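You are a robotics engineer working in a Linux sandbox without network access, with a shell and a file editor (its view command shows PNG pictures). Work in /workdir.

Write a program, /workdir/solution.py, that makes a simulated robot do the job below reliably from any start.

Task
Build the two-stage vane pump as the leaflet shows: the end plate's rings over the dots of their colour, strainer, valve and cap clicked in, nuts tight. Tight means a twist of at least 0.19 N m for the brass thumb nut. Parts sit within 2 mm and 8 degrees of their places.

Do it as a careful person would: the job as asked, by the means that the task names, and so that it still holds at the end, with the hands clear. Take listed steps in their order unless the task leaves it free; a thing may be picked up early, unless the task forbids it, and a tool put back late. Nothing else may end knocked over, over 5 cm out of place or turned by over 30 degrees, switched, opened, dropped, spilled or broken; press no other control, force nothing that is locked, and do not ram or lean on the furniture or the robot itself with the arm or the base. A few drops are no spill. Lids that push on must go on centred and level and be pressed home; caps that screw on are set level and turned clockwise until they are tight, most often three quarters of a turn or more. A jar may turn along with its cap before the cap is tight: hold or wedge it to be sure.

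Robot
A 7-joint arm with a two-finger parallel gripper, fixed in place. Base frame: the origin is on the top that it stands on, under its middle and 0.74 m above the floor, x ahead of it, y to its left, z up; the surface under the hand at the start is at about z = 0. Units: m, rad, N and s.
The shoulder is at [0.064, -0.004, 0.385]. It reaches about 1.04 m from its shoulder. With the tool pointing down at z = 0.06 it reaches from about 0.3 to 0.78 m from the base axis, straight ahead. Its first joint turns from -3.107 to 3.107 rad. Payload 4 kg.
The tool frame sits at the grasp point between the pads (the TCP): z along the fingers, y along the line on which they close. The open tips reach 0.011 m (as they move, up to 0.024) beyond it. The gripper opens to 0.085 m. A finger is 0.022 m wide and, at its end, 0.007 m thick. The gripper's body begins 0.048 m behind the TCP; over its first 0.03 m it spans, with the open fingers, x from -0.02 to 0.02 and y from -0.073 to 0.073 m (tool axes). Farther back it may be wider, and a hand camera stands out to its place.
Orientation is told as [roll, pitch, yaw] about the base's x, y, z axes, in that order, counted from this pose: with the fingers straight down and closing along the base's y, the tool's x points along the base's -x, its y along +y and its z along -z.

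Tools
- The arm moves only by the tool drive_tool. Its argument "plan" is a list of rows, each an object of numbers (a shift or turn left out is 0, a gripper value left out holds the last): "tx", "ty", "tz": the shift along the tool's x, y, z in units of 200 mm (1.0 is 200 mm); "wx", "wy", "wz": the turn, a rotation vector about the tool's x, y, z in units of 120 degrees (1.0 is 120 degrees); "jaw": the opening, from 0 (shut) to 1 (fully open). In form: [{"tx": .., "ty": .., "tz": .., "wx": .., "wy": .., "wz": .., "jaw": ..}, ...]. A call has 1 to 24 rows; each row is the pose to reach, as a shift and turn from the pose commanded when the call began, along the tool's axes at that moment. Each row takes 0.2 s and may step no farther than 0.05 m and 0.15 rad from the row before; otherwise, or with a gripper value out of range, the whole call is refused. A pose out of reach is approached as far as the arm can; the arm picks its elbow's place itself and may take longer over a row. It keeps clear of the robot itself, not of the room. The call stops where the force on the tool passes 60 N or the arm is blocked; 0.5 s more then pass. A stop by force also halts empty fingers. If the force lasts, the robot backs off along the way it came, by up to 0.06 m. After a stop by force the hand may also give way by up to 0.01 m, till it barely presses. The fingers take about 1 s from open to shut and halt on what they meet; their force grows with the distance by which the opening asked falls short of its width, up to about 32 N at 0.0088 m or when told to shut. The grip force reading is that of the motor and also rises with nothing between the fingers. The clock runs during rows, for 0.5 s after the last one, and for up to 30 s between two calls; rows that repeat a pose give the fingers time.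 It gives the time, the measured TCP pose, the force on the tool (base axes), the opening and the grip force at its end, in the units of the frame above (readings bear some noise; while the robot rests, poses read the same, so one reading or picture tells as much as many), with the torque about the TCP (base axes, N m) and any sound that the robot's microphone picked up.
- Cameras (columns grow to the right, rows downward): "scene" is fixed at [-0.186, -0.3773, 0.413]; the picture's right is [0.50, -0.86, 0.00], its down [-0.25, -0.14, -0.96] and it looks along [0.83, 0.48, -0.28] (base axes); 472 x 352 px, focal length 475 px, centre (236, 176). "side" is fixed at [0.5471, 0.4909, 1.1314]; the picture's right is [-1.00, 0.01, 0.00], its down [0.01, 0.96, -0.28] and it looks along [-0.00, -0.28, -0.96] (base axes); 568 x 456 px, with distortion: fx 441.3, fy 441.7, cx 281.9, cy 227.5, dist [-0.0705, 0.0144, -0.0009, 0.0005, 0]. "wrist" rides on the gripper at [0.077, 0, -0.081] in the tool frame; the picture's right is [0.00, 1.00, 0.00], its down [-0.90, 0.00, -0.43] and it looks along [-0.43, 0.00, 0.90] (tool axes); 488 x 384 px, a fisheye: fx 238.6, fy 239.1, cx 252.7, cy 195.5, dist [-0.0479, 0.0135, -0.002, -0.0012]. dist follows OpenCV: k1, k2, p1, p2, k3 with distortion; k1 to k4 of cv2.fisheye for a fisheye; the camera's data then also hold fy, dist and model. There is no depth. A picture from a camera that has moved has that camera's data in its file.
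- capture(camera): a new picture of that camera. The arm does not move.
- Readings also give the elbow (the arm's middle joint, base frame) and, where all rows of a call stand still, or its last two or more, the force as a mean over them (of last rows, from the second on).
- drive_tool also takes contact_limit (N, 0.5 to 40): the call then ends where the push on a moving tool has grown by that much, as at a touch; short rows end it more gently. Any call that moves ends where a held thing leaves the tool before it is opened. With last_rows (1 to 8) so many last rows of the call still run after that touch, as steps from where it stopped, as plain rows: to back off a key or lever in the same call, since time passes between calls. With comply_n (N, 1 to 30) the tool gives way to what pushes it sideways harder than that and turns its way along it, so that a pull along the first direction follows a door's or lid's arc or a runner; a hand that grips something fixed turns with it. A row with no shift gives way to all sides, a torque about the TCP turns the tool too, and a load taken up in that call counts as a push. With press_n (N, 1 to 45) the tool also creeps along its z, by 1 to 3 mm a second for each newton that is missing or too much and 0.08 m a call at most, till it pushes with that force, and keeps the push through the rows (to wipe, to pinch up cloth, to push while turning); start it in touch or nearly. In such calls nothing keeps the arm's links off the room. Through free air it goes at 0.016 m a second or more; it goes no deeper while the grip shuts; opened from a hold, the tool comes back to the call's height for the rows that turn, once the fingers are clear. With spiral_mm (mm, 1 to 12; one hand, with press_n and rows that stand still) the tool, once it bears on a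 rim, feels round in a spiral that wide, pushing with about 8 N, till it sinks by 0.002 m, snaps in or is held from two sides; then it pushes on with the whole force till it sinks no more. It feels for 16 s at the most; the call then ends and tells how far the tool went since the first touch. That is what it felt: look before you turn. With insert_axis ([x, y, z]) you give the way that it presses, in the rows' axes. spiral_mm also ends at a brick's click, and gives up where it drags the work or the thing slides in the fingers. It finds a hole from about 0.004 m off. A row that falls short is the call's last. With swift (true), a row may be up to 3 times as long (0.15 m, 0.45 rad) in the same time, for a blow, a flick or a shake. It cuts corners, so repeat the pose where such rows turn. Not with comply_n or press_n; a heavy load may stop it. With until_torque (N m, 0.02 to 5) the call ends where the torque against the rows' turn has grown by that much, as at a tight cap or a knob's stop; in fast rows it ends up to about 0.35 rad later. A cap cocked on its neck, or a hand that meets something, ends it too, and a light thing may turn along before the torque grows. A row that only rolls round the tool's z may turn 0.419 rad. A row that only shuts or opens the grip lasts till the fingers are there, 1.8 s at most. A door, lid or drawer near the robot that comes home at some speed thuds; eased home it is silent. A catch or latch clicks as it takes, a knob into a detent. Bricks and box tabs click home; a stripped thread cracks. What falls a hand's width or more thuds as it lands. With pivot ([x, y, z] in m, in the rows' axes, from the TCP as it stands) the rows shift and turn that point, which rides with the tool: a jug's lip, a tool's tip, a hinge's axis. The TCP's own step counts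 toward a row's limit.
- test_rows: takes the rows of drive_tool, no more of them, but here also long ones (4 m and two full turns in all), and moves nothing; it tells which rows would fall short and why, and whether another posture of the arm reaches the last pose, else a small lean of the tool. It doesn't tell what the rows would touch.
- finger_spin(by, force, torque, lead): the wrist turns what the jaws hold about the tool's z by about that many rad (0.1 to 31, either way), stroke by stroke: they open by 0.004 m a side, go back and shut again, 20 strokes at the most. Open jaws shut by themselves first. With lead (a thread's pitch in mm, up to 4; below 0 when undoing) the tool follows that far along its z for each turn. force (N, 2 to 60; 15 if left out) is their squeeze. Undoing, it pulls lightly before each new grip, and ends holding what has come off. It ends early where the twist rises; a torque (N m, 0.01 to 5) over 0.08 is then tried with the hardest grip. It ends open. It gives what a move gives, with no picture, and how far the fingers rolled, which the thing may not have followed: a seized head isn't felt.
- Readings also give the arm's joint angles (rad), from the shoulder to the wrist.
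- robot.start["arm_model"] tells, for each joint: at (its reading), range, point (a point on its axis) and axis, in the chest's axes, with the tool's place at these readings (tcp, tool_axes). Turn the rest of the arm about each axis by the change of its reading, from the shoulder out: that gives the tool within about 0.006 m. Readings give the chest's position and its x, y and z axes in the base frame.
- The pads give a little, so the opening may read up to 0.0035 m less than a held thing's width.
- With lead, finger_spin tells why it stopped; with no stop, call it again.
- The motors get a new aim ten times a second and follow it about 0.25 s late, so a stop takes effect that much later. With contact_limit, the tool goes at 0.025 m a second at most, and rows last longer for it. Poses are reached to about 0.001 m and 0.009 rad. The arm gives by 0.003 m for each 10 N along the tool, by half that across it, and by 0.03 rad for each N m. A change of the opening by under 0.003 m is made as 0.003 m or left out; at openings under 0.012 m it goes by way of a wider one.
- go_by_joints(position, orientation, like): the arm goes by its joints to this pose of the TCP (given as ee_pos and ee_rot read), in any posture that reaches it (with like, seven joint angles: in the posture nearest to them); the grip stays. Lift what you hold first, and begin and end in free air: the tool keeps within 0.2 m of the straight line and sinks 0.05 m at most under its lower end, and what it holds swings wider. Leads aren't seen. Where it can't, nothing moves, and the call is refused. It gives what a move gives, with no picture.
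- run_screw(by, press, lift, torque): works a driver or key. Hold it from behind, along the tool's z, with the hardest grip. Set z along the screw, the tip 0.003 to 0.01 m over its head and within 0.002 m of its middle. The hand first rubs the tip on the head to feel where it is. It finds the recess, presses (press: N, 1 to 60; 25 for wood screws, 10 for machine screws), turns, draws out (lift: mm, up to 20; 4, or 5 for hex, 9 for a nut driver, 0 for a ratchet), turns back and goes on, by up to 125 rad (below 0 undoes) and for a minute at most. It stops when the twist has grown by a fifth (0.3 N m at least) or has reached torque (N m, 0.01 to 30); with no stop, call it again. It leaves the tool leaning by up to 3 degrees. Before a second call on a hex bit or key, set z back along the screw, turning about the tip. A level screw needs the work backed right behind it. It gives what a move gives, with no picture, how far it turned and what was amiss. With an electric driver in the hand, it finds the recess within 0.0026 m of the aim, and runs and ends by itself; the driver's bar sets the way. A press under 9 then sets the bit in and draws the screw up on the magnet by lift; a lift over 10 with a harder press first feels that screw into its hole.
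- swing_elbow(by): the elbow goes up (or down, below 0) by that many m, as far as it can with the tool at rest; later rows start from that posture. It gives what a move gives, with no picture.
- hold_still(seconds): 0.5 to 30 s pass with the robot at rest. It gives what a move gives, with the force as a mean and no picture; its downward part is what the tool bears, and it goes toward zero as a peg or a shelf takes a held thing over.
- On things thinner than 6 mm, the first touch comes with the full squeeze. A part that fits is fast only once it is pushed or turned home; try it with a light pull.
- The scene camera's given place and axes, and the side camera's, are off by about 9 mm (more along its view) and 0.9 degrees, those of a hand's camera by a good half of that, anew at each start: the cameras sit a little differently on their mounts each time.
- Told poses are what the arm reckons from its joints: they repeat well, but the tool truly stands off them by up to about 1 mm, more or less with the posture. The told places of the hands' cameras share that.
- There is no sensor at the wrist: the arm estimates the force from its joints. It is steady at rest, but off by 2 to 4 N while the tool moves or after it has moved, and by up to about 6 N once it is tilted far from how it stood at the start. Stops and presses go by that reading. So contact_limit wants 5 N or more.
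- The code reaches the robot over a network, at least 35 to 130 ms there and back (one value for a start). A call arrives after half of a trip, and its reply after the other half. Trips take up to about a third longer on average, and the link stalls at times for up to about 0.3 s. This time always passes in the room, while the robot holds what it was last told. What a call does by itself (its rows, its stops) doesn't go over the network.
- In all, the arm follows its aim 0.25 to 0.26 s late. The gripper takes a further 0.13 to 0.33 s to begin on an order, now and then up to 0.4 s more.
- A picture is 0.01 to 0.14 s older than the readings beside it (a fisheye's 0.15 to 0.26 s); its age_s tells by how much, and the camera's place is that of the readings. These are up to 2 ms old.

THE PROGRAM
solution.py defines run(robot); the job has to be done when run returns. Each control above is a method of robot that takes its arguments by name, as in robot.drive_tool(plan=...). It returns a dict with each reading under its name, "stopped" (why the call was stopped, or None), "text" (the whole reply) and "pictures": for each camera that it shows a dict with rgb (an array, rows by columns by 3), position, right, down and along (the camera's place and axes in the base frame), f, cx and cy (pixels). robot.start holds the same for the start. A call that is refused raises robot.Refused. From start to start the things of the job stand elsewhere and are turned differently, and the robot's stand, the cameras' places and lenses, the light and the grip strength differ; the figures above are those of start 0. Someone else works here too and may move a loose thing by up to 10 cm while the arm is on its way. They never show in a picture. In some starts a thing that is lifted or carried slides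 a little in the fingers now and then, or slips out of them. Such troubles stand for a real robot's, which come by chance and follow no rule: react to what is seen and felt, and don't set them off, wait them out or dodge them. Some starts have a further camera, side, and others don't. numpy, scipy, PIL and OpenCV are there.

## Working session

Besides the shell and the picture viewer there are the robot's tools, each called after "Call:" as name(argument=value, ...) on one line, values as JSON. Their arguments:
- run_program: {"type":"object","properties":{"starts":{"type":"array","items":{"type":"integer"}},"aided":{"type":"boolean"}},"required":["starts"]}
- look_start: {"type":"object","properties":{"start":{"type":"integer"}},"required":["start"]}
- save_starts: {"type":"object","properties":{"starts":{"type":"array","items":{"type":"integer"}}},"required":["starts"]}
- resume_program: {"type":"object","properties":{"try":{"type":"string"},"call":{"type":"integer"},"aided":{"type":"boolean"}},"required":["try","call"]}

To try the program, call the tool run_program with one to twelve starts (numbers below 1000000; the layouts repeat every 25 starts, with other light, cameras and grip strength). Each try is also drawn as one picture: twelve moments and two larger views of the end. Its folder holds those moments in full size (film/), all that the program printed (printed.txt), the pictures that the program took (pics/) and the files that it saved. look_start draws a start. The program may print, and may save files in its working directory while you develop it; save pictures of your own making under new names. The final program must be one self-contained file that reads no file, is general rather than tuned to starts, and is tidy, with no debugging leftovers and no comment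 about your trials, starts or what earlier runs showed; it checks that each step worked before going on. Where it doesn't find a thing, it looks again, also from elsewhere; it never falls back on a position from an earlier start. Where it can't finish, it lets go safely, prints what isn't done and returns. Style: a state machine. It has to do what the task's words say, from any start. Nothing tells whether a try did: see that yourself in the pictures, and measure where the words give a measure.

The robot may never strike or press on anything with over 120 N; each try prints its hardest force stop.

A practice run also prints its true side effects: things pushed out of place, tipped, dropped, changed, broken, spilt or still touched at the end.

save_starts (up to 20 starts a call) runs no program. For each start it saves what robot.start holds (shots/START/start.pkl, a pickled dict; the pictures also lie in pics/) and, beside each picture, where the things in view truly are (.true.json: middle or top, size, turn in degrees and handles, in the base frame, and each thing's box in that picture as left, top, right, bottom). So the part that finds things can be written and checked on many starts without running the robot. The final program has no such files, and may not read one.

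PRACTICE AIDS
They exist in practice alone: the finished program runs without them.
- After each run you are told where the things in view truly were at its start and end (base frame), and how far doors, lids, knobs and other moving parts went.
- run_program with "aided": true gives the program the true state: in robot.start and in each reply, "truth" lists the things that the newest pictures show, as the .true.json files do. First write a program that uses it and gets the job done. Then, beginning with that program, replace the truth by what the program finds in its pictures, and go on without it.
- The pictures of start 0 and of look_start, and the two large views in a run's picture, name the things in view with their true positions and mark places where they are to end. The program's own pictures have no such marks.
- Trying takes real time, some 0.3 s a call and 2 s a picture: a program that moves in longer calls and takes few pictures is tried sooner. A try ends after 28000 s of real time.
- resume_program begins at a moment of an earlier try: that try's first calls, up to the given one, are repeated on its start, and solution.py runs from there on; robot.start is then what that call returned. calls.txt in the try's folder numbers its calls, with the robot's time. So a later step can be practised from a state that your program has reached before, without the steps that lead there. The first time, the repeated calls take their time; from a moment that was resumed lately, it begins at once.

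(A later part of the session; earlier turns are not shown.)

```bash
cd /workdir && wc -l src/*.py && cat src/k_job.py | head -520
```

```text
    92 src/a_head.py
   176 src/b_shape.py
   175 src/c_models.py
   283 src/d_view.py
   453 src/e_find.py
   243 src/g_arm.py
   424 src/h_plan.py
   612 src/k_job.py
  2458 total


# ---------------------------------------------------------------------------------------------
# The job
# ---------------------------------------------------------------------------------------------

HEADROOM = 0.27         # nothing on the bench stands higher than this
MOST_TROUBLES = 9       # at one step
MOST_PLANS = 24         # for one step
FEEL_FORCE = 10         # N, while a part feels for its hole
FEEL_WIDTH = 3 * MM
CLICK_FORCE = 30        # N, in the grip
PUSH_FORCE = 40         # N, with the fingertips
NUT_TORQUE = 0.24       # N m
THREAD_PITCH = 1.0      # mm
SEAT_MERIT = 0.08


@dataclass(eq=False)
class Step:
    """One part of the leaflet.  Heights are those of its underside over the base's, in mm."""
    kind: str
    x: float
    y: float
    seat: float
    entry: float        # where it meets the shaft, the studs or its hole
    deck: float         # the top of the stack under the fingers
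    fall: float = 0.0   # it is let go so far over its seat
    yaw: float = 0.0


def leaflet_steps(red=1):
    """The steps in the leaflet's order, for a base whose red dot is on the given side."""
    shaft, studs = 98, 133
    both = (-1, 1)
    return [
        Step("tall rotor", 0, SHAFT_Y, 38, shaft, 38),
        Step("tall stator", 0, 0, 38, studs, 38),
        *(Step("tall vane", side * VANE_X, SHAFT_Y, 38, 68, 68, fall=15) for side in both),
        Step("middle plate", 0, 0, 68, studs, 68),
        Step("short rotor", 0, SHAFT_Y, 76, shaft, 76),
        Step("short stator", 0, 0, 76, studs, 76),
        *(Step("short vane", side * VANE_X, SHAFT_Y, 76, 94, 94, fall=10) for side in both),
        Step("end plate", 0, 0, 94, studs, 94, yaw=np.pi * (red < 0)),
        Step("cap", 0, 0, 99, 104, 104),
        Step("valve", red * PORT_X, 0, 96, 104, 104),
        Step("strainer", -red * PORT_X, 0, 96, 104, 104),
        *(Step("spacer", side * STUD_X, 0, 104, studs, 104) for side in both),
        *(Step("nut", side * STUD_X, 0, 120, studs, 120) for side in both)]


class Trouble(Exception):
    """Something that the present state can't deal with."""


class Assembler:
    """The state machine: each state is a method that returns the next one."""

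    def __init__(self, robot):
        self.robot, self.arm = robot, Arm(robot)
        self.stand = Body("robot stand", np.eye(4))
        self.walls = []         # planes that the hand stays in front of
        self.base = self.leaflet = None
        self.floor = HEADROOM   # all that isn't known lies below this height
        self.sweep = list(np.array([0, 45, -45, 90, -90, 20, -20, 135, -135]) * DEG)
        self.views = []         # pictures kept for the camera's calibration
        self.surveys = 0
        self.area = WORK_AREA   # what a survey covers
        self.things = []        # what lies on the bench
        self.unchecked = []     # those things of which it isn't known whether they can stay
        self.clutter = []       # points on things that have no model
        self.bumps = []         # grasps of the present step at which the hand met something
        self.built = []         # what sits on the base
        self.steps = leaflet_steps()
        self.troubles = self.plans = 0
        self.part = self.transfer = self.pull = None
        self.hold = None        # the held part's pose in the tool frame
        self.fastened = False   # whether the present part was felt to go home

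    def run(self, state=None):
        state = state or self.find_base
        while state:
            self.entering(state)  # dev
            try:
                state = state()
            except Exception as trouble:
                print(f"{state.__name__}: {trouble}")
                if not isinstance(trouble, (Trouble, self.robot.Refused)): traceback.print_exc(file=LOG)  # dev
                if isinstance(trouble, SystemError): raise  # dev
                self.say('TROUBLE', trouble, self.extra())  # dev
                self.troubles += 1
                state = self.recover if self.troubles <= MOST_TROUBLES + 3 else None
        if self.steps:
            print("Not done:", ", ".join(step.kind for step in self.steps))

    # ----- what is known -----

    def others(self, *without):
        bodies = [self.base, self.leaflet] + self.built + self.things
        return [body for body in bodies if body and body not in without]

    def room(self, *without):
        bodies = [self.stand] + self.others(*without)
        return Room(bodies, self.floor, self.clutter, self.bumps, self.walls)

    def seat_of(self, step, rise=0.0):
        place = np.array([step.x, step.y, step.seat + rise]) * MM
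        return self.base.pose @ level_pose(*place, step.yaw)

    def goal_of(self, step):
        spun = step.kind == "nut"
        return Goal(self.seat_of(step, step.fall), self.floor + step.deck * MM,
                    (step.entry - step.seat - step.fall) * MM, repeat_angle(step.kind),
                    lean=(2 if spun else 32) * DEG, on_pump=True, spun=spun)

    def far_yaw(self):
        """The direction along the base that points away from the robot."""
        away = bearing(place_of(self.base.pose))
        return away + wrap(yaw_of(self.base.pose) - away, np.pi)

    def holds_part(self):
        return self.hold is not None and abs(self.arm.gap - self.transfer.width + 1 * MM) < 3 * MM

    def is_on_guide(self, part):
        """Whether a part that was on its way in stands over its seat."""
        if not (self.transfer and self.transfer.goal.on_pump) or attitude(part) != STANDING:
            return False
        offset = part.middle - carry(self.transfer.target, part.shape.middle)
        return np.hypot(*offset[:2]) < 3 * MM and offset[2] < self.transfer.goal.stroke

    def tool_at(self, rise):
        """The tool's pose that has the held part so far above its target."""
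        return shift(z=rise) @ self.transfer.target @ inverse(self.hold)

    def rise(self):
        """How far the held part is above its target."""
        return (self.arm.tool @ self.hold)[2, 3] - self.transfer.target[2, 3]

    # ----- moving and looking -----

    def gets_to(self, goal):
        """Takes the hand to a pose by a free way; returns whether there is one."""
        arm = self.arm
        load = None if self.hold is None else Body(self.part.kind, self.hold)
        room = self.room(self.part) if load else self.room()
        route = find_route(room, arm.stop, goal, arm.gap, load)
        if route and not all(arm.go(stop, bool(load)) for stop in route):
            raise Trouble("the arm was stopped on its way")
        return bool(route)

    def travel(self, goal):
        if not self.gets_to(goal):
            raise Trouble("there is no free way")

    def look_at(self, target, distance, yaw, leans=(15, 28, 0, 40, -15, 52, -30)):
        """Views of a point from the first pose that has room: one, or none."""
        room = self.room()
        for angle, lean in itertools.product((0, 30, -30, 70, -70), leans):
            tool = tool_pose((0, 0, 0), yaw + angle * DEG, lean * DEG)
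            tool = shift(*(target - carry(tool @ self.arm.camera.mount, distance * UP))) @ tool
            if (tool[2, 3] > 0.09 and room.allows(tool, self.arm.gap, 20 * MM)
                    and strain(joints_for(tool)) < 2.6 and self.gets_to(tool)):
                return [self.arm.look()]
        return []

    def look_round(self, spot):
        """Close views from three sides of the top of what stands at a spot."""
        points = self.room().points
        top = points[np.linalg.norm((points - spot)[:, :2], axis=1) < 30 * MM, 2].max(initial=0.0)
        target = np.append(spot[:2], top)
        return [view for angle in (-70, 0, 70)
                for view in self.look_at(target, 0.2, bearing(spot) + angle * DEG)]

    def look_along(self, across, **options):
        """Views of the bench along two lines, so far to either side of the base."""
        columns = (0.36, 0.18, 0.0, -0.2, -0.4)
        spots = np.array([(x, -across) for x in columns] + [(x, across) for x in columns[::-1]])
        spots += 0.06 * heading(2.4 * self.surveys) * (self.surveys > 0)
        return [view for target in carry(self.base.pose, raised(spots, 0.0))
                for view in self.look_at(target, 0.29, bearing(target), **options)]

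    def reach_down(self, tool, beyond=0.0):
        """Lowers the empty hand to a pose, or to a touch at most so far beyond it."""
        arm = self.arm
        if not (arm.settle(shift(z=20 * MM) @ tool, within=0.6 * MM)
                and arm.line(shift(z=-beyond) @ tool, pace=5 * MM, contact_limit=8)):
            self.say('touch', (arm.tool[2, 3] - tool[2, 3]) / MM, arm.force)  # dev
            if arm.tool[2, 3] > tool[2, 3] + 2.5 * MM:
                self.bumps.append(tool)
                raise Trouble("the hand met something")
            arm.lift(1 * MM)

    def lower_to(self, rise, within):
        """Lowers the held part through free air to so far above its target."""
        if not self.arm.settle(self.tool_at(rise), within):
            raise Trouble(f"the {self.part.kind} was stopped on its way down")

    def let_go(self):
        self.arm.grip(self.transfer.width + 8 * MM)
        self.hold = None
        self.arm.lift(self.transfer.goal.stroke + 30 * MM, pace=15 * MM)

    # ----- states that find things -----

    def find_base(self):
        """Looks for the pump's base, from one place after the other."""
        merit, self.base = locate_base([self.arm.look()], [self.stand])
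        self.say('base', merit)  # dev
        if merit > 0.3:
            return self.overlook
        self.base = None
        return self.move_on

    def move_on(self):
        if not self.sweep:
            print("The pump's base is nowhere to be seen.")
            return None
        angle = self.sweep.pop(0)
        self.travel(tool_pose(around_shoulder(angle, 0.42, 0.38), angle))
        return self.find_base

    def overlook(self):
        """Makes sure of the base from high above, and finds the leaflet that stands beside it."""
        middle, views = self.base.middle, []
        place = around_shoulder(bearing(middle) + 0.1 * np.sin(2 * self.troubles),
                                np.clip(outreach(middle), 0.3, 0.52), 0.35)
        for angle in (90, 0, -90):
            self.travel(tool_pose(place, self.far_yaw() + angle * DEG))
            views.append(self.arm.look())
        merit, seen = locate_base(views[1:2], [self.stand])
        if merit < 0.3:
            raise Trouble("what looked like the base isn't it")
        base = max((Body("base", seen.pose @ turn(z=angle)) for angle in (0, np.pi)),
                   key=lambda base: calibrate(base, views).support)
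        fit = calibrate(base, views)
        support, leaflet = locate_leaflet(views, base, [base])
        self.say('overlook', merit, fit.support, support)  # dev
        if min(fit.support, support) < 0.5:
            raise Trouble("the base and its leaflet can't be made out")
        self.base, self.leaflet, self.views, self.floor = base, leaflet, views, 0.0
        back = np.sign(carry(inverse(base.pose), leaflet.middle)[1])
        self.walls = [base.pose @ shift(y=back * WHOLE_BENCH[1]) @ turn(x=back * np.pi / 2)]
        return self.read_dots

    def read_dots(self):
        """Looks at the base closely from all sides and reads on which side its red dot is."""
        middle = carry(self.base.pose, 50 * MM * UP)
        for angle, leans in ((-90, (0, -12)), (0, (25, 12)), (0, (0, -12)),
                             (90, (-25, -12)), (90, (0, 12))):
            yaw = self.far_yaw() + (angle + 8 * self.troubles) * DEG
            self.views += self.look_at(middle, 0.24, yaw, leans)
        fit = calibrate(self.base, self.views)
        red = red_side(self.base, DOT_POINTS, self.views[3:])
        self.say('dots', red, fit.support, len(self.views))  # dev
        if not red or fit.support < 0.5:
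            raise Trouble("the dots on the base can't be read")
        self.steps = leaflet_steps(red)
        return self.survey

    def survey(self):
        """Looks over the bench, each time from other places, and finds what lies there."""
        views = self.look_round(self.part.middle) if self.part else []
        views += self.look_along(0.11)
        if self.area == WHOLE_BENCH:
            views += self.look_along(0.32, leans=(40, 52, 28))
        if self.views:
            fit = calibrate(self.base, self.views + views)
            self.say('calibrated', fit.values / np.repeat([MM, DEG, MM, DEG], 3), fit.support)  # dev
            self.floor, views, self.views = self.base.pose[2, 3], self.views[3:] + views, []
        self.surveys += 1
        if refine(self.leaflet, views, [self.base], doubt=(5, 5, 0, 0, 0, 2)).support < 0.45:
            self.say('leaflet lost')  # dev
            self.leaflet = locate_leaflet(views, self.base, [self.base])[1]
        fixed = [self.stand, self.leaflet, self.base] + self.built
        step = self.steps[0]
        astray = (self.part or step).kind if self.troubles else None
        finder = Finder(views, self.base, self.area, fixed, astray)
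        rises = np.arange(0, step.entry - step.seat, 4) if astray == step.kind else ()
        hints = self.things + [Body(step.kind, self.seat_of(step, rise)) for rise in rises]
        self.things = finder.find([step.kind for step in self.steps] + list(FIXTURES), hints)
        known = fixed + self.things
        self.clutter = [points[is_unexplained(points, known)] for points in self.clutter[:1]]
        self.clutter.append(find_clutter(views, self.base, self.area, known))
        self.unchecked = [body for body in self.things if body.kind not in (step.kind, *FIXTURES)]
        self.surveyed(views)  # dev
        return self.choose

    # ----- states that move a part -----

    def choose(self):
        """Picks the part for the next step, and the grasp that takes it there or to a free spot."""
        self.plans += 1
        if not self.steps or self.plans > MOST_PLANS:
            return self.retreat
        kind = self.steps[0].kind
        parts = [body for body in self.things if body.kind == kind]
        if not parts:
            self.area = WHOLE_BENCH
            raise Trouble(f"the {kind} isn't to be seen")
        parts.sort(key=lambda body: (body is not self.part, apart(body.pose, self.base.pose)))
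        for self.part in filter(self.is_on_guide, parts):
            rise = self.part.middle[2] - carry(self.transfer.target, self.part.shape.middle)[2]
            self.part.pose = shift(z=rise) @ self.transfer.target
            needs_hand = kind in PLUGS | {"nut"} and not self.fastened
            return self.approach if needs_hand or rise > 2 * MM else self.check
        while self.unchecked and self.troubles < 3:
            if self.gets_hemmed_in(self.unchecked[-1]) and self.sets_aside(self.unchecked[-1]):
                return self.approach
            self.unchecked.pop()
        for care, self.part in itertools.product(CARES, parts):
            room = self.room(self.part)
            self.transfer = self.plan(room, self.part, care)
            if self.transfer:
                return self.approach
            for self.pull in itertools.islice(drags(room, self.part, care), 12):
                if self.plan(room, Body(kind, shift(*self.pull.way) @ self.part.pose), care):
                    return self.drag
        return self.make_room

    def make_room(self):
        """Draws a part that can't be grasped nearer, or takes a neighbour out of its way."""
        part = self.part
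        for self.pull in drags(self.room(part), part, CARES[0]):
            return self.drag
        near = sorted(neighbours(part, self.things, 60 * MM), key=lambda body: -overlap(body, part))
        if any(self.sets_aside(body) for body in near if body.kind not in FIXTURES):
            return self.approach
        raise Trouble(f"the {part.kind} can't be grasped")

    def gets_hemmed_in(self, part):
        """Whether the growing stack would leave no room to grasp a part."""
        if part not in self.things or overlap(part, self.base) < -40 * MM:
            return False
        earlier = itertools.takewhile(lambda step: step.kind != part.kind, self.steps)
        stack = [Body(step.kind, self.seat_of(step)) for step in earlier]
        room = Room([self.stand] + self.others(part) + stack, self.floor, self.clutter)
        return not self.plan(room, part, CARES[0])

    def sets_aside(self, part):
        """Plans to take a part to a free spot; returns whether there is a way."""
        room = self.room(part)
        for care in CARES:
            transfer = self.plan_staging(room, part, care)
            if transfer:
                self.part, self.transfer = part, transfer
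                return True
        return False

    def plan(self, room, part, care, hops=3):
        """The first of the transfers that bring a part to its seat, or None."""
        return self.plan_seating(room, part, care) or self.plan_staging(room, part, care, hops)

    def plan_seating(self, room, part, care):
        if attitude(part) != STANDING or is_askew(part):
            return None
        step = next(step for step in self.steps if step.kind == part.kind)
        return plan_transfer(room, part, self.goal_of(step), self.far_yaw(), care)

    def plan_staging(self, room, part, care, hops=3):
        """The first of at most so many transfers that stand a part up on a free spot, or None."""
        for goal in staging_goals(room, part, self.base, hops):
            transfer = plan_transfer(room, part, goal, bearing(place_of(goal.pose)), care)
            if transfer:
                staged = Body(part.kind, transfer.target)
                left = {STANDING: 0, LYING: 1, INVERTED: 2}[attitude(staged)]
                if (self.plan_staging(room, staged, care, left) if left
                        else self.plan_seating(room, staged, care)):
                    return transfer
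        return None

    def make_sure_of_part(self, doubt=(4, 4, 0, 0, 0, 8), rounds=(WIDE, NARROW)):
        """Looks where exactly the part lies; returns whether that is about where it was thought."""
        part, before, hover = self.part, self.part.pose, self.arm.aim
        views, others = [self.arm.look()], self.others(part)

        def fits():
            fit = refine(part, views, others, doubt, rounds)
            merit = fit.support * likeness(part, views, others)
            self.say('shown %.2f' % views[0].sees(part.skin, others).mean(), len(views))  # dev
            self.keep(views[0], 'hover', fit, before, merit)  # dev
            return merit > 0.15 or fit.support > 0.5

        def is_plain():
            return views[0].sees(part.skin, others).mean() > 0.5

        if not (is_plain() and fits() and is_plain()):
            part.pose = before
            views += self.look_round(part.middle)
            if not fits():
                part.pose = before
                raise Trouble(f"the {part.kind} isn't where it was")
            self.travel(hover)
        if part.kind == "nut" and is_other_way_up(part, views[0], others):
            self.say('other way up')  # dev
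            part.pose = flipped(part.kind, part.pose)
        return np.abs(carry(before, part.shape.skin) - part.skin).max() < 5 * MM

    def drag(self):
        """Hooks the shut fingers into a stator's bore and draws it within reach."""
        arm, part, pull = self.arm, self.part, self.pull

        def hook():
            return shift(*part.middle[:2], part.bottom) @ pull.hook

        self.travel(shift(z=HOVER) @ hook())
        self.make_sure_of_part()
        arm.grip(0.0)
        self.reach_down(hook())
        slack = 7 * MM * pull.way / np.linalg.norm(pull.way)
        arm.line(shift(*pull.way + slack) @ arm.aim, pace=5 * MM, contact_limit=20)
        self.say('drawn', arm.reply['stopped'], arm.force)  # dev
        arm.line(shift(*-slack) @ arm.aim)
        part.pose = shift(*(place_of(arm.aim) - place_of(hook()))[:2]) @ part.pose
        arm.lift(HOVER)
        arm.grip(FULL_GAP)
        self.make_sure_of_part((6, 6, 0, 0, 0, 15), ((12, 10, 8), WIDE, NARROW))
        return self.choose

    def approach(self):
        """Goes over the part and looks where exactly it lies."""
        transfer = self.transfer
        if not self.is_on_guide(self.part):
            self.part.pose = transfer.source
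        self.say('plan', self.part.kind, 'hold', place_of(transfer.hold) / MM, 'up', transfer.hold[:3, 2], transfer.goal.on_pump, round(transfer.opening, 3))  # dev
        self.arm.grip(transfer.opening)
        self.travel(shift(z=HOVER) @ self.part.pose @ inverse(transfer.hold))
        return self.grasp if self.make_sure_of_part() else self.choose

    def grasp(self):
        arm, part, planned = self.arm, self.part, self.transfer.hold
        tool = part.pose @ inverse(planned)
        is_flat = part.skin[:, 2].max() - part.bottom < 6 * MM     # then feel for what it lies on
        self.reach_down(tool, beyond=6 * MM * is_flat)
        arm.grip(0.0)
        self.hold = moved_to(planned, place_of(inverse(arm.tool) @ part.pose))
        self.hold[1, 3] = planned[1, 3]
        self.hold = squared(part.kind, self.hold)
        self.say('gripped %.1f/%.1f' % (arm.gap / MM, self.transfer.width / MM), arm.reply['finger_force'], place_of(self.hold) / MM, arm.force)  # dev
        if not self.holds_part():
            arm.grip(self.transfer.opening)
            raise Trouble(f"the fingers haven't got the {part.kind}")
        if self.is_on_guide(part) and part.kind not in PLUGS:
            return self.insert
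        if not (arm.line(shift(z=10 * MM) @ tool, pace=5 * MM)
                and arm.line(shift(z=HOVER) @ tool, pace=20 * MM)):
            raise Trouble(f"the {part.kind} didn't come up")
        return self.bring

    def bring(self):
        """Carries the part over its goal and looks how it sits in the hand."""
        arm, part, goal = self.arm, self.part, self.transfer.goal
        self.travel(self.tool_at(goal.stroke + 20 * MM))
        view = arm.look()
        if not self.holds_part():
            raise Trouble(f"the {part.kind} has slipped out")
        expected = view.tool @ self.hold  # dev
        self.hold = locate_in_hand(part.kind, self.hold, view)
        part.pose = view.tool @ self.hold
        self.keep(view, 'hand', refine(Body(part.kind, part.pose), [view], doubt=(0.1,) * 6, rounds=((1.5,),)), expected)  # dev
        return self.insert if goal.on_pump else self.set_down

    def set_down(self):
        arm = self.arm
        self.lower_to(8 * MM, within=1 * MM)
        arm.line(self.tool_at(-2 * MM), pace=2 * MM, contact_limit=5)
        self.say('set down', self.rise() / MM, arm.force)  # dev
        self.part.pose = self.transfer.target
        self.let_go()
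        return self.choose

    def insert(self):
        """Lowers the part into its place; where it catches on a rim, it feels its way in."""
        arm, kind = self.arm, self.part.kind
        arm.heard = ""
        if self.rise() > self.transfer.goal.stroke:
            self.lower_to(self.transfer.goal.stroke + 4 * MM, within=0.3 * MM)
        self.say('settled', self.offset(), arm.force)  # dev
        for _ in range(4):
            arm.line(shift(z=-self.rise() - 1.5 * MM) @ arm.aim, pace=5 * MM, contact_limit=8)
            self.say('down', self.offset(), arm.force, self.extra())  # dev
            if not self.holds_part():
                raise Trouble(f"the {kind} has slipped out")
            if kind in PLUGS:
                return self.click
            if kind == "nut" and self.rise() < 8 * MM:
                return self.screw
            if self.rise() < 2.5 * MM:
                return self.release
            arm.press(FEEL_FORCE, spiral=FEEL_WIDTH)
            self.say('spiral', self.offset(), arm.force, self.extra())  # dev
        raise Trouble(f"the {kind} doesn't go in")

    def click(self):
        """Presses a plug home; if it stays on the rim, it feels its way in and presses again."""
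        arm = self.arm
        for force, spiral in ((CLICK_FORCE, None), (FEEL_FORCE, FEEL_WIDTH), (CLICK_FORCE, None)):
            arm.press(force, self.rise(), spiral)
            self.say('press', self.offset(), arm.pressed['ft_force'], arm.force, arm.heard)  # dev
            if arm.has_heard_snap():
                return self.release
            if not spiral and self.rise() < 3 * MM:
                return self.push_home
        raise Trouble(f"the {self.part.kind} doesn't go in")

    def push_home(self):
        """Lets go of a plug that hasn't snapped in and pushes on its top with the shut fingers."""
        arm, part = self.arm, self.part
        self.let_go()
        part.pose = self.transfer.target
        arm.grip(0.0)
        top = carry(part.pose, part.shape.height * UP)
        tool = tool_pose(top + tip_reach(0.0) * UP, self.far_yaw())
        self.travel(shift(z=20 * MM) @ tool)
        arm.line(shift(z=-3 * MM) @ tool, pace=5 * MM, contact_limit=8)
        self.say('on top', (place_of(arm.tool) - place_of(tool)) / MM, arm.force, self.extra())  # dev
        arm.press(PUSH_FORCE, arm.tool[2, 3] - tool[2, 3])
        self.say('pushed', (place_of(arm.tool) - place_of(tool)) / MM, arm.pressed['ft_force'], arm.heard)  # dev
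        arm.lift(40 * MM, pace=10 * MM)
        if not arm.has_heard_snap():
            raise Trouble(f"the {part.kind} doesn't click in")
```

```bash
cd /workdir && sed -n 520,612p src/k_job.py; ls runs/047_start92/k | head -40; cat kv.py; cat dev.py
```

```text
            raise Trouble(f"the {part.kind} doesn't click in")
        self.fastened = True
        return self.check

    def screw(self):
        """Runs a nut down till it twice bears the twist, then turns it with the hardest grip."""
        arm, tight = self.arm, 0
        for _ in range(8):
            bore = arm.spin(by=31, force=15, torque=NUT_TORQUE, lead=THREAD_PITCH)
            self.say('spin', round(self.rise() / MM, 1), self.extra())  # dev
            if arm.gap < self.transfer.width / 2:
                raise Trouble("the fingers have lost the nut")
            tight = tight + 1 if bore else 0
            if tight == 2:
                arm.spin(by=1.5, force=60, torque=2 * NUT_TORQUE)
                self.say('last', round(self.rise() / MM, 1), self.extra())  # dev
                return self.release
        raise Trouble("the nut doesn't get tight")

    def release(self):
        self.fastened = True
        self.let_go()
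        return self.check

    def check(self):
        """Looks whether the part sits in its place, and from other sides too if that is unclear."""
        part = self.part
        seat = shift(z=-self.steps[0].fall * MM) @ self.transfer.target
        self.arm.grip(FULL_GAP)
        view = self.arm.look()
        if not self.sits(seat, [view]) and not self.sits(seat, self.look_round(place_of(seat))):
            raise Trouble(f"the {part.kind} isn't in its place")
        self.things.remove(part)
        self.built.append(part)
        self.steps.pop(0)
        self.negative(view)  # dev
        self.part = self.transfer = None
        self.troubles = self.plans = 0
        self.fastened, self.bumps, self.area = False, [], WORK_AREA
        return self.choose

    def sits(self, seat, views):
        self.part.pose = seat
        seen, others = Body(self.part.kind, seat), self.others(self.part)
        fit = refine(seen, views, others, doubt=(0.5, 0.5, 2, 0, 0, 2))
        merit = fit.support * likeness(seen, views, others)
        self.part.pose = seen.pose; self.keep(views[0], 'seat', fit, seat, merit); self.part.pose = seat  # dev
        return merit > SEAT_MERIT and apart(seen.pose, seat) < 2.5 * MM

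    # ----- states that get out of trouble -----

    def recover(self):
        """Frees the hand and goes up, to look afresh or to give up."""
        arm = self.arm
        arm.drive([arm.aim] * 3)
        if self.holds_part() and self.troubles <= MOST_TROUBLES + 1:
            return self.put_away
        if self.hold is not None:
            spot = np.append((arm.tool @ self.hold)[:2, 3], self.floor)
            self.part.pose, self.hold = resting(self.part.kind, self.part.pose, spot), None
            arm.grip(self.transfer.width + 8 * MM)
        arm.lift(max(self.floor + 0.17 - arm.aim[2, 3], 0.01), pace=15 * MM)
        arm.grip(FULL_GAP)
        if self.troubles > MOST_TROUBLES:
            return self.retreat
        if not self.leaflet:
            return self.move_on
        return self.read_dots if self.views else self.survey

    def put_away(self):
        """Puts the held part down on a free spot, to be grasped anew."""
        arm, part, room = self.arm, self.part, self.room(self.part)
        if apart(arm.tool, self.base.pose) < 0.2:
            arm.lift(max(self.floor + 0.15 - (arm.tool @ self.hold)[2, 3], 0.01), pace=10 * MM)
        spots, gaps = free_spots(room, part, self.base), (self.transfer.width + 8 * MM,)
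        for spot, angle in itertools.product(spots, sorted(wrap(TURNS), key=abs)):
            target = resting(part.kind, turn(z=angle) @ self.transfer.target, spot)
            tool = shift(z=10 * MM) @ target @ inverse(self.hold)
            if CARES[0].suits(tool) and room.has_shaft(tool, gaps, HOVER, 2 * MM):
                self.transfer.target, self.transfer.goal = target, Goal(target, self.floor)
                return self.bring
        raise Trouble(f"there is no place for the {part.kind}")

    def retreat(self):
        """Takes the hand clear of the pump."""
        if self.leaflet:
            angle = bearing(self.base.middle)
            self.travel(tool_pose(around_shoulder(angle, 0.36, 0.33), angle))
        return None


def run(robot):
    Assembler(robot).run()
0066_hover_tall_rotor.pkl
0075_hand_tall_rotor.pkl
0083_seat_tall_rotor.pkl
0087_hover_tall_stator.pkl
0096_hand_tall_stator.pkl
0105_seat_tall_stator.pkl
0110_hover_tall_vane.pkl
0119_hand_tall_vane.pkl
0127_seat_tall_vane.pkl
0136_seat_tall_vane.pkl
0182_hover_tall_vane.pkl
0191_hand_tall_vane.pkl
0209_hand_tall_vane.pkl
0217_hover_tall_vane.pkl
0225_hand_tall_vane.pkl
0246_hand_tall_vane.pkl
0255_hover_tall_vane.pkl
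0264_hand_tall_vane.pkl
0283_hand_tall_vane.pkl
0291_hover_tall_vane.pkl
0303_hand_tall_vane.pkl
0321_hand_tall_vane.pkl
0329_hover_tall_vane.pkl
0338_hand_tall_vane.pkl
0359_hand_tall_vane.pkl
0367_hover_tall_vane.pkl
0376_hand_tall_vane.pkl
0395_hand_tall_vane.pkl
0403_hover_tall_vane.pkl
0412_hand_tall_vane.pkl
0434_hand_tall_vane.pkl
0442_hover_tall_vane.pkl
0452_hand_tall_vane.pkl
0472_hand_tall_vane.pkl
0480_hover_tall_vane.pkl
0489_hand_tall_vane.pkl
0509_hand_tall_vane.pkl
0519_hover_tall_vane.pkl
0527_hand_tall_vane.pkl
# usage: kv.py run pattern [crop] [scale] -> v/kv.png : kept views with the fitted model
from dev import *
import re
if __name__=='__main__':
    crop=int(sys.argv[3]) if len(sys.argv)>3 else 50; sc=float(sys.argv[4]) if len(sys.argv)>4 else 3
    ims=[]
    for f in sorted(glob.glob(f'runs/{sys.argv[1]}/k/*.pkl')):
        if not re.search(sys.argv[2],f): continue
        v,p,o,e=kept(f)
        c=(v.project(p.middle)*sc).astype(int); h=int(crop*sc)
        im=cv2.resize((255*unpacked(v.image)[...,::-1]**0.6).astype(np.uint8),None,fx=sc,fy=sc,interpolation=cv2.INTER_CUBIC)
        P,_=v.edge_points(p,o if 'hand' not in f else ())
        if len(P):
            for u,w in (v.project(carry(p.pose,P))+0.5)*sc-0.5: cv2.circle(im,(int(round(u)),int(round(w))),0,(255,0,255),-1)
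        im=np.pad(im,((h,h),(h,h),(0,0))); c=np.clip(c,0,np.array(im.shape[1::-1])-2*h); im=im[c[1]:c[1]+2*h,c[0]:c[0]+2*h].copy()
        cv2.putText(im,f.split('/')[-1][:-4],(3,12),0,0.4,(0,255,255)); ims.append(im)
    n=min(len(ims),max(1,1300//ims[0].shape[1]))
    while len(ims)%n: ims.append(ims[0]*0)
    cv2.imwrite('v/kv.png',np.vstack([np.hstack(ims[i:i+n]) for i in range(0,len(ims),n)]))
import glob,pickle,sys,time,importlib
for f in sorted(glob.glob('/workdir/src/[a-w]_*.py')): exec(compile(open(f).read(),f,'exec'))
from sheet import sheet
from tr import truth
def start_camera(d):
    am=d['arm_model']; tool=shift(*d['ee_pos']); tool[:3,:3]=Rotation.from_matrix(np.array(am['tool_axes']).T).as_matrix()
    return Camera(d['pictures']['wrist'],tool)
def draw(view,bodies,scale=3,crop=None,others=True,gamma=0.8):
    im=cv2.resize((255*unpacked(view.image)[...,::-1]**gamma).astype(np.uint8),None,fx=scale,fy=scale,interpolation=cv2.INTER_CUBIC)
    allp=[]
    for b in bodies:
        P,_=view.edge_points(b,[o for o in bodies if o is not b] if others else ())
        if len(P)==0: continue
        uv=(view.project(carry(b.pose,P))+0.5)*scale-0.5; allp.append(uv)
        for u,v in uv: cv2.circle(im,(int(round(u)),int(round(v))),1 if scale>2.5 else 0,(255,0,255),-1)
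    if crop is not None:
        c=(view.project(bodies[0].middle)*scale).astype(int); h=int(crop*scale)
        im=np.pad(im,((h,h),(h,h),(0,0))); c=np.clip(c,0,np.array(im.shape[1::-1])-2*h); im=im[c[1]:c[1]+2*h,c[0]:c[0]+2*h]
    return im
def ortho(view,pose,w,h,res=0.2,z=0):
    X,Y=np.meshgrid(np.arange(-w/2,w/2,res),-np.arange(-h/2,h/2,res))
    P=carry(pose,np.stack([X,Y,X*0+z],-1)*MM); uv=view.project(P).astype('f4')
    return (255*np.clip(cv2.remap(unpacked(view.image),uv,None,cv2.INTER_CUBIC),0,1)[...,::-1]**0.7).astype(np.uint8)
import json
BASES=json.load(open('/workdir/bases.json'))
def load(s,run='007'):
    d=pickle.load(open(f'/workdir/runs/{run}_start{s}/data.pkl','rb')); cam=start_camera(d['start'])
    vs={}
    for x in d['views']:
        v=View(cam,x['pic'],x['gap']); v.name=x['name']; v.joints=x['joints']; vs[x['name']]=v
    tr={}
    for x in d['views']:
        for t in x.get('truth') or []: tr[(t['name'],tuple(t['centre']))]=t
    return cam,vs,list(tr.values())
def dimfit(obs,make,dims,sig,reaches=(3,2,2,1.5,1.5),pose_sig=(3,3,3,1,1,1),others=()):
    """obs: list of [view, pose]; each gets its own pose correction. dims: dict"""
    keys=[k for k in dims if sig.get(k,0)>0]; dims=dict(dims); d0=dict(dims)
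    ps=np.array(pose_sig)*np.repeat([MM,DEG],3); acc=np.zeros((len(obs),6))
    for reach in reaches:
        S=make(**dims); Sd=[make(**{**dims,k:dims[k]+1e-3}) for k in keys]
        J=[];r=[];w=[]
        for i,(v,T) in enumerate(obs):
            eye=carry(inverse(T),v.eye); P,t=S.edges(eye); seen=~S.hides(P,eye); seen[seen]=v.sees(carry(T,P[seen]),others)
            C=inverse(v.pose)@T; px,n=pixels_and_normals(v.camera,C,P[seen],t[seen]); st,g=v.edge_steps(px,n,reach)
            Ji=np.zeros((len(px),len(keys)+6*len(obs)))
            for j,s in enumerate(Sd):
                Q=s.edges(eye)[0]
                if len(Q)==len(P): Ji[:,j]=((v.camera.project(carry(C,Q[seen]))-px)*n).sum(1)*1e3*sig[keys[j]]
            for j in range(6): Ji[:,len(keys)+6*i+j]=((v.camera.project(carry(C@nudge(np.eye(6)[j]*ps[j]*1e-3),P[seen]))-px)*n).sum(1)*1e3
            J.append(Ji);r.append(st);w.append(g)
        J=np.vstack(J);r=np.hstack(r);w=np.hstack(w); x=np.zeros(J.shape[1]); cur=np.r_[[(dims[k]-d0[k])/sig[k] for k in keys],acc.ravel()]
        for c in np.array([.8,.5,.35,.3])*reach:
            W=w/(1+((r-J@x)/c)**2)**2; H=J.T@(J*W[:,None])+np.eye(len(x)); x=np.linalg.solve(H,J.T@(W*r)-cur)
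        for j,k in enumerate(keys): dims[k]+=x[j]*sig[k]
        for i,o in enumerate(obs):
            dx=x[len(keys)+6*i:][:6]; acc[i]+=dx; o[1]=o[1]@nudge(dx*ps)
    sup=(w*np.exp(-.5*((r-J@x)/.6)**2)).mean()
    return dims,sup
MOUNT0=nudge(np.r_[np.array([-3.76,-0.61,-9.2])*MM,np.array([-0.46,0.53,-0.29])*DEG])
def close0(name,cam=None):
    if cam is None:
        cam=start_camera(pickle.load(open('/workdir/shots/0/start.pkl','rb'))); cam.mount=cam.told_mount@MOUNT0
    d=pickle.load(open(f'/workdir/runs/005_start0/{name}.pkl','rb')); v=View(cam,d['pic'],0.085); v.name=name; v.truth=d['truth']; return v
def gridded(im,w,h,res,every=10):
    im=im.copy()
    for k in range(-20,21):
        x=int(round((w/2+k*every)/res)); y=int(round((h/2+k*every)/res))
        if 0<=x<im.shape[1]: im[:6 if k else 14,x]=(0,255,255); im[-6 if k else -14:,x]=(0,255,255)
        if 0<=y<im.shape[0]: im[y,:6 if k else 14]=(0,255,255); im[y,-6 if k else -14:]=(0,255,255)
    return im
def shape_named(k): return SHAPES.get(k)
class _U(pickle.Unpickler):
    def find_class(s,m,n): return globals()[n] if m=='<run_path>' else super().find_class(m,n)
def state(f):
    name,d=_U(open(f,'rb')).load(); a=Assembler.__new__(Assembler); a.__dict__.update(d); a.say=print; a.state=name; return a
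np.set_printoptions(precision=2,suppress=True,linewidth=200)
exec(open('/workdir/x_aid.py').read().split('def _find_base')[0])
def data(s):
    """calibrated camera, views, base, leaflet, truth bodies from the newest collecting run of a start"""
    f=sorted(glob.glob(f'/workdir/runs/0[1-9][0-9]_start{s}/data.pkl'))[-1]; d=pickle.load(open(f,'rb'))
    cam=Camera.__new__(Camera); cam.__dict__.update(d['cam'])
    def mk(w):
        T=w['tool']@cam.told_mount; v=View(cam,dict(rgb=w['image'],position=T[:3,3],right=T[:3,0],down=T[:3,1],along=T[:3,2]),w['gap']); return v
    if not d.get('recal'):
        B=Body('base',d['base']); calibrate(B,[mk(w) for w in d['cal']+d['sur']]); d['base']=B.pose; d['cam']=cam.__dict__; d['recal']=True
        L=Body('leaflet',d['leaflet']); refine(L,[mk(w) for w in d['sur']],[B],doubt=(5,5,0,0,0,2)); d['leaflet']=L.pose; pickle.dump(d,open(f,'wb'))
    th=[]
    for t in d['truth']:
        b=from_truth(t,d['base'][2,3])
        if b: b.t=t; th.append(b)
    return [mk(w) for w in d['cal']],[mk(w) for w in d['sur']],Body('base',d['base']),Body('leaflet',d['leaflet']),th
def pics(run):
    """the wrist views that a run took"""
    s=int(run.split('start')[1]); out=[]; cam=None
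    for f in sorted(glob.glob(f'/workdir/runs/{run}/pics/*_wrist.png')):
        j=json.load(open(f[:-4]+'.json')); j['rgb']=cv2.imread(f)[...,::-1]
        if cam is None: cam=start_camera(pickle.load(open(f'/workdir/shots/{s}/start.pkl','rb')))
        out.append(View(cam,j,0.0853))
    return out

SETS=[0,1,2,3,4,5,6,8,9,10,11,12,13,14,16,18,20,23]

def unsmall(w,cam=None):
    if cam is None: cam=Camera.__new__(Camera); cam.__dict__.update(w['cam'])
    T=w['tool']@cam.told_mount; return View(cam,dict(rgb=w['image'],position=T[:3,3],right=T[:3,0],down=T[:3,1],along=T[:3,2]),w['gap'])
def kept(f):
    d=pickle.load(open(f,'rb')); return unsmall(d['view']),Body(*d['part']),[Body(*o) for o in d['others']],d['expected']
```

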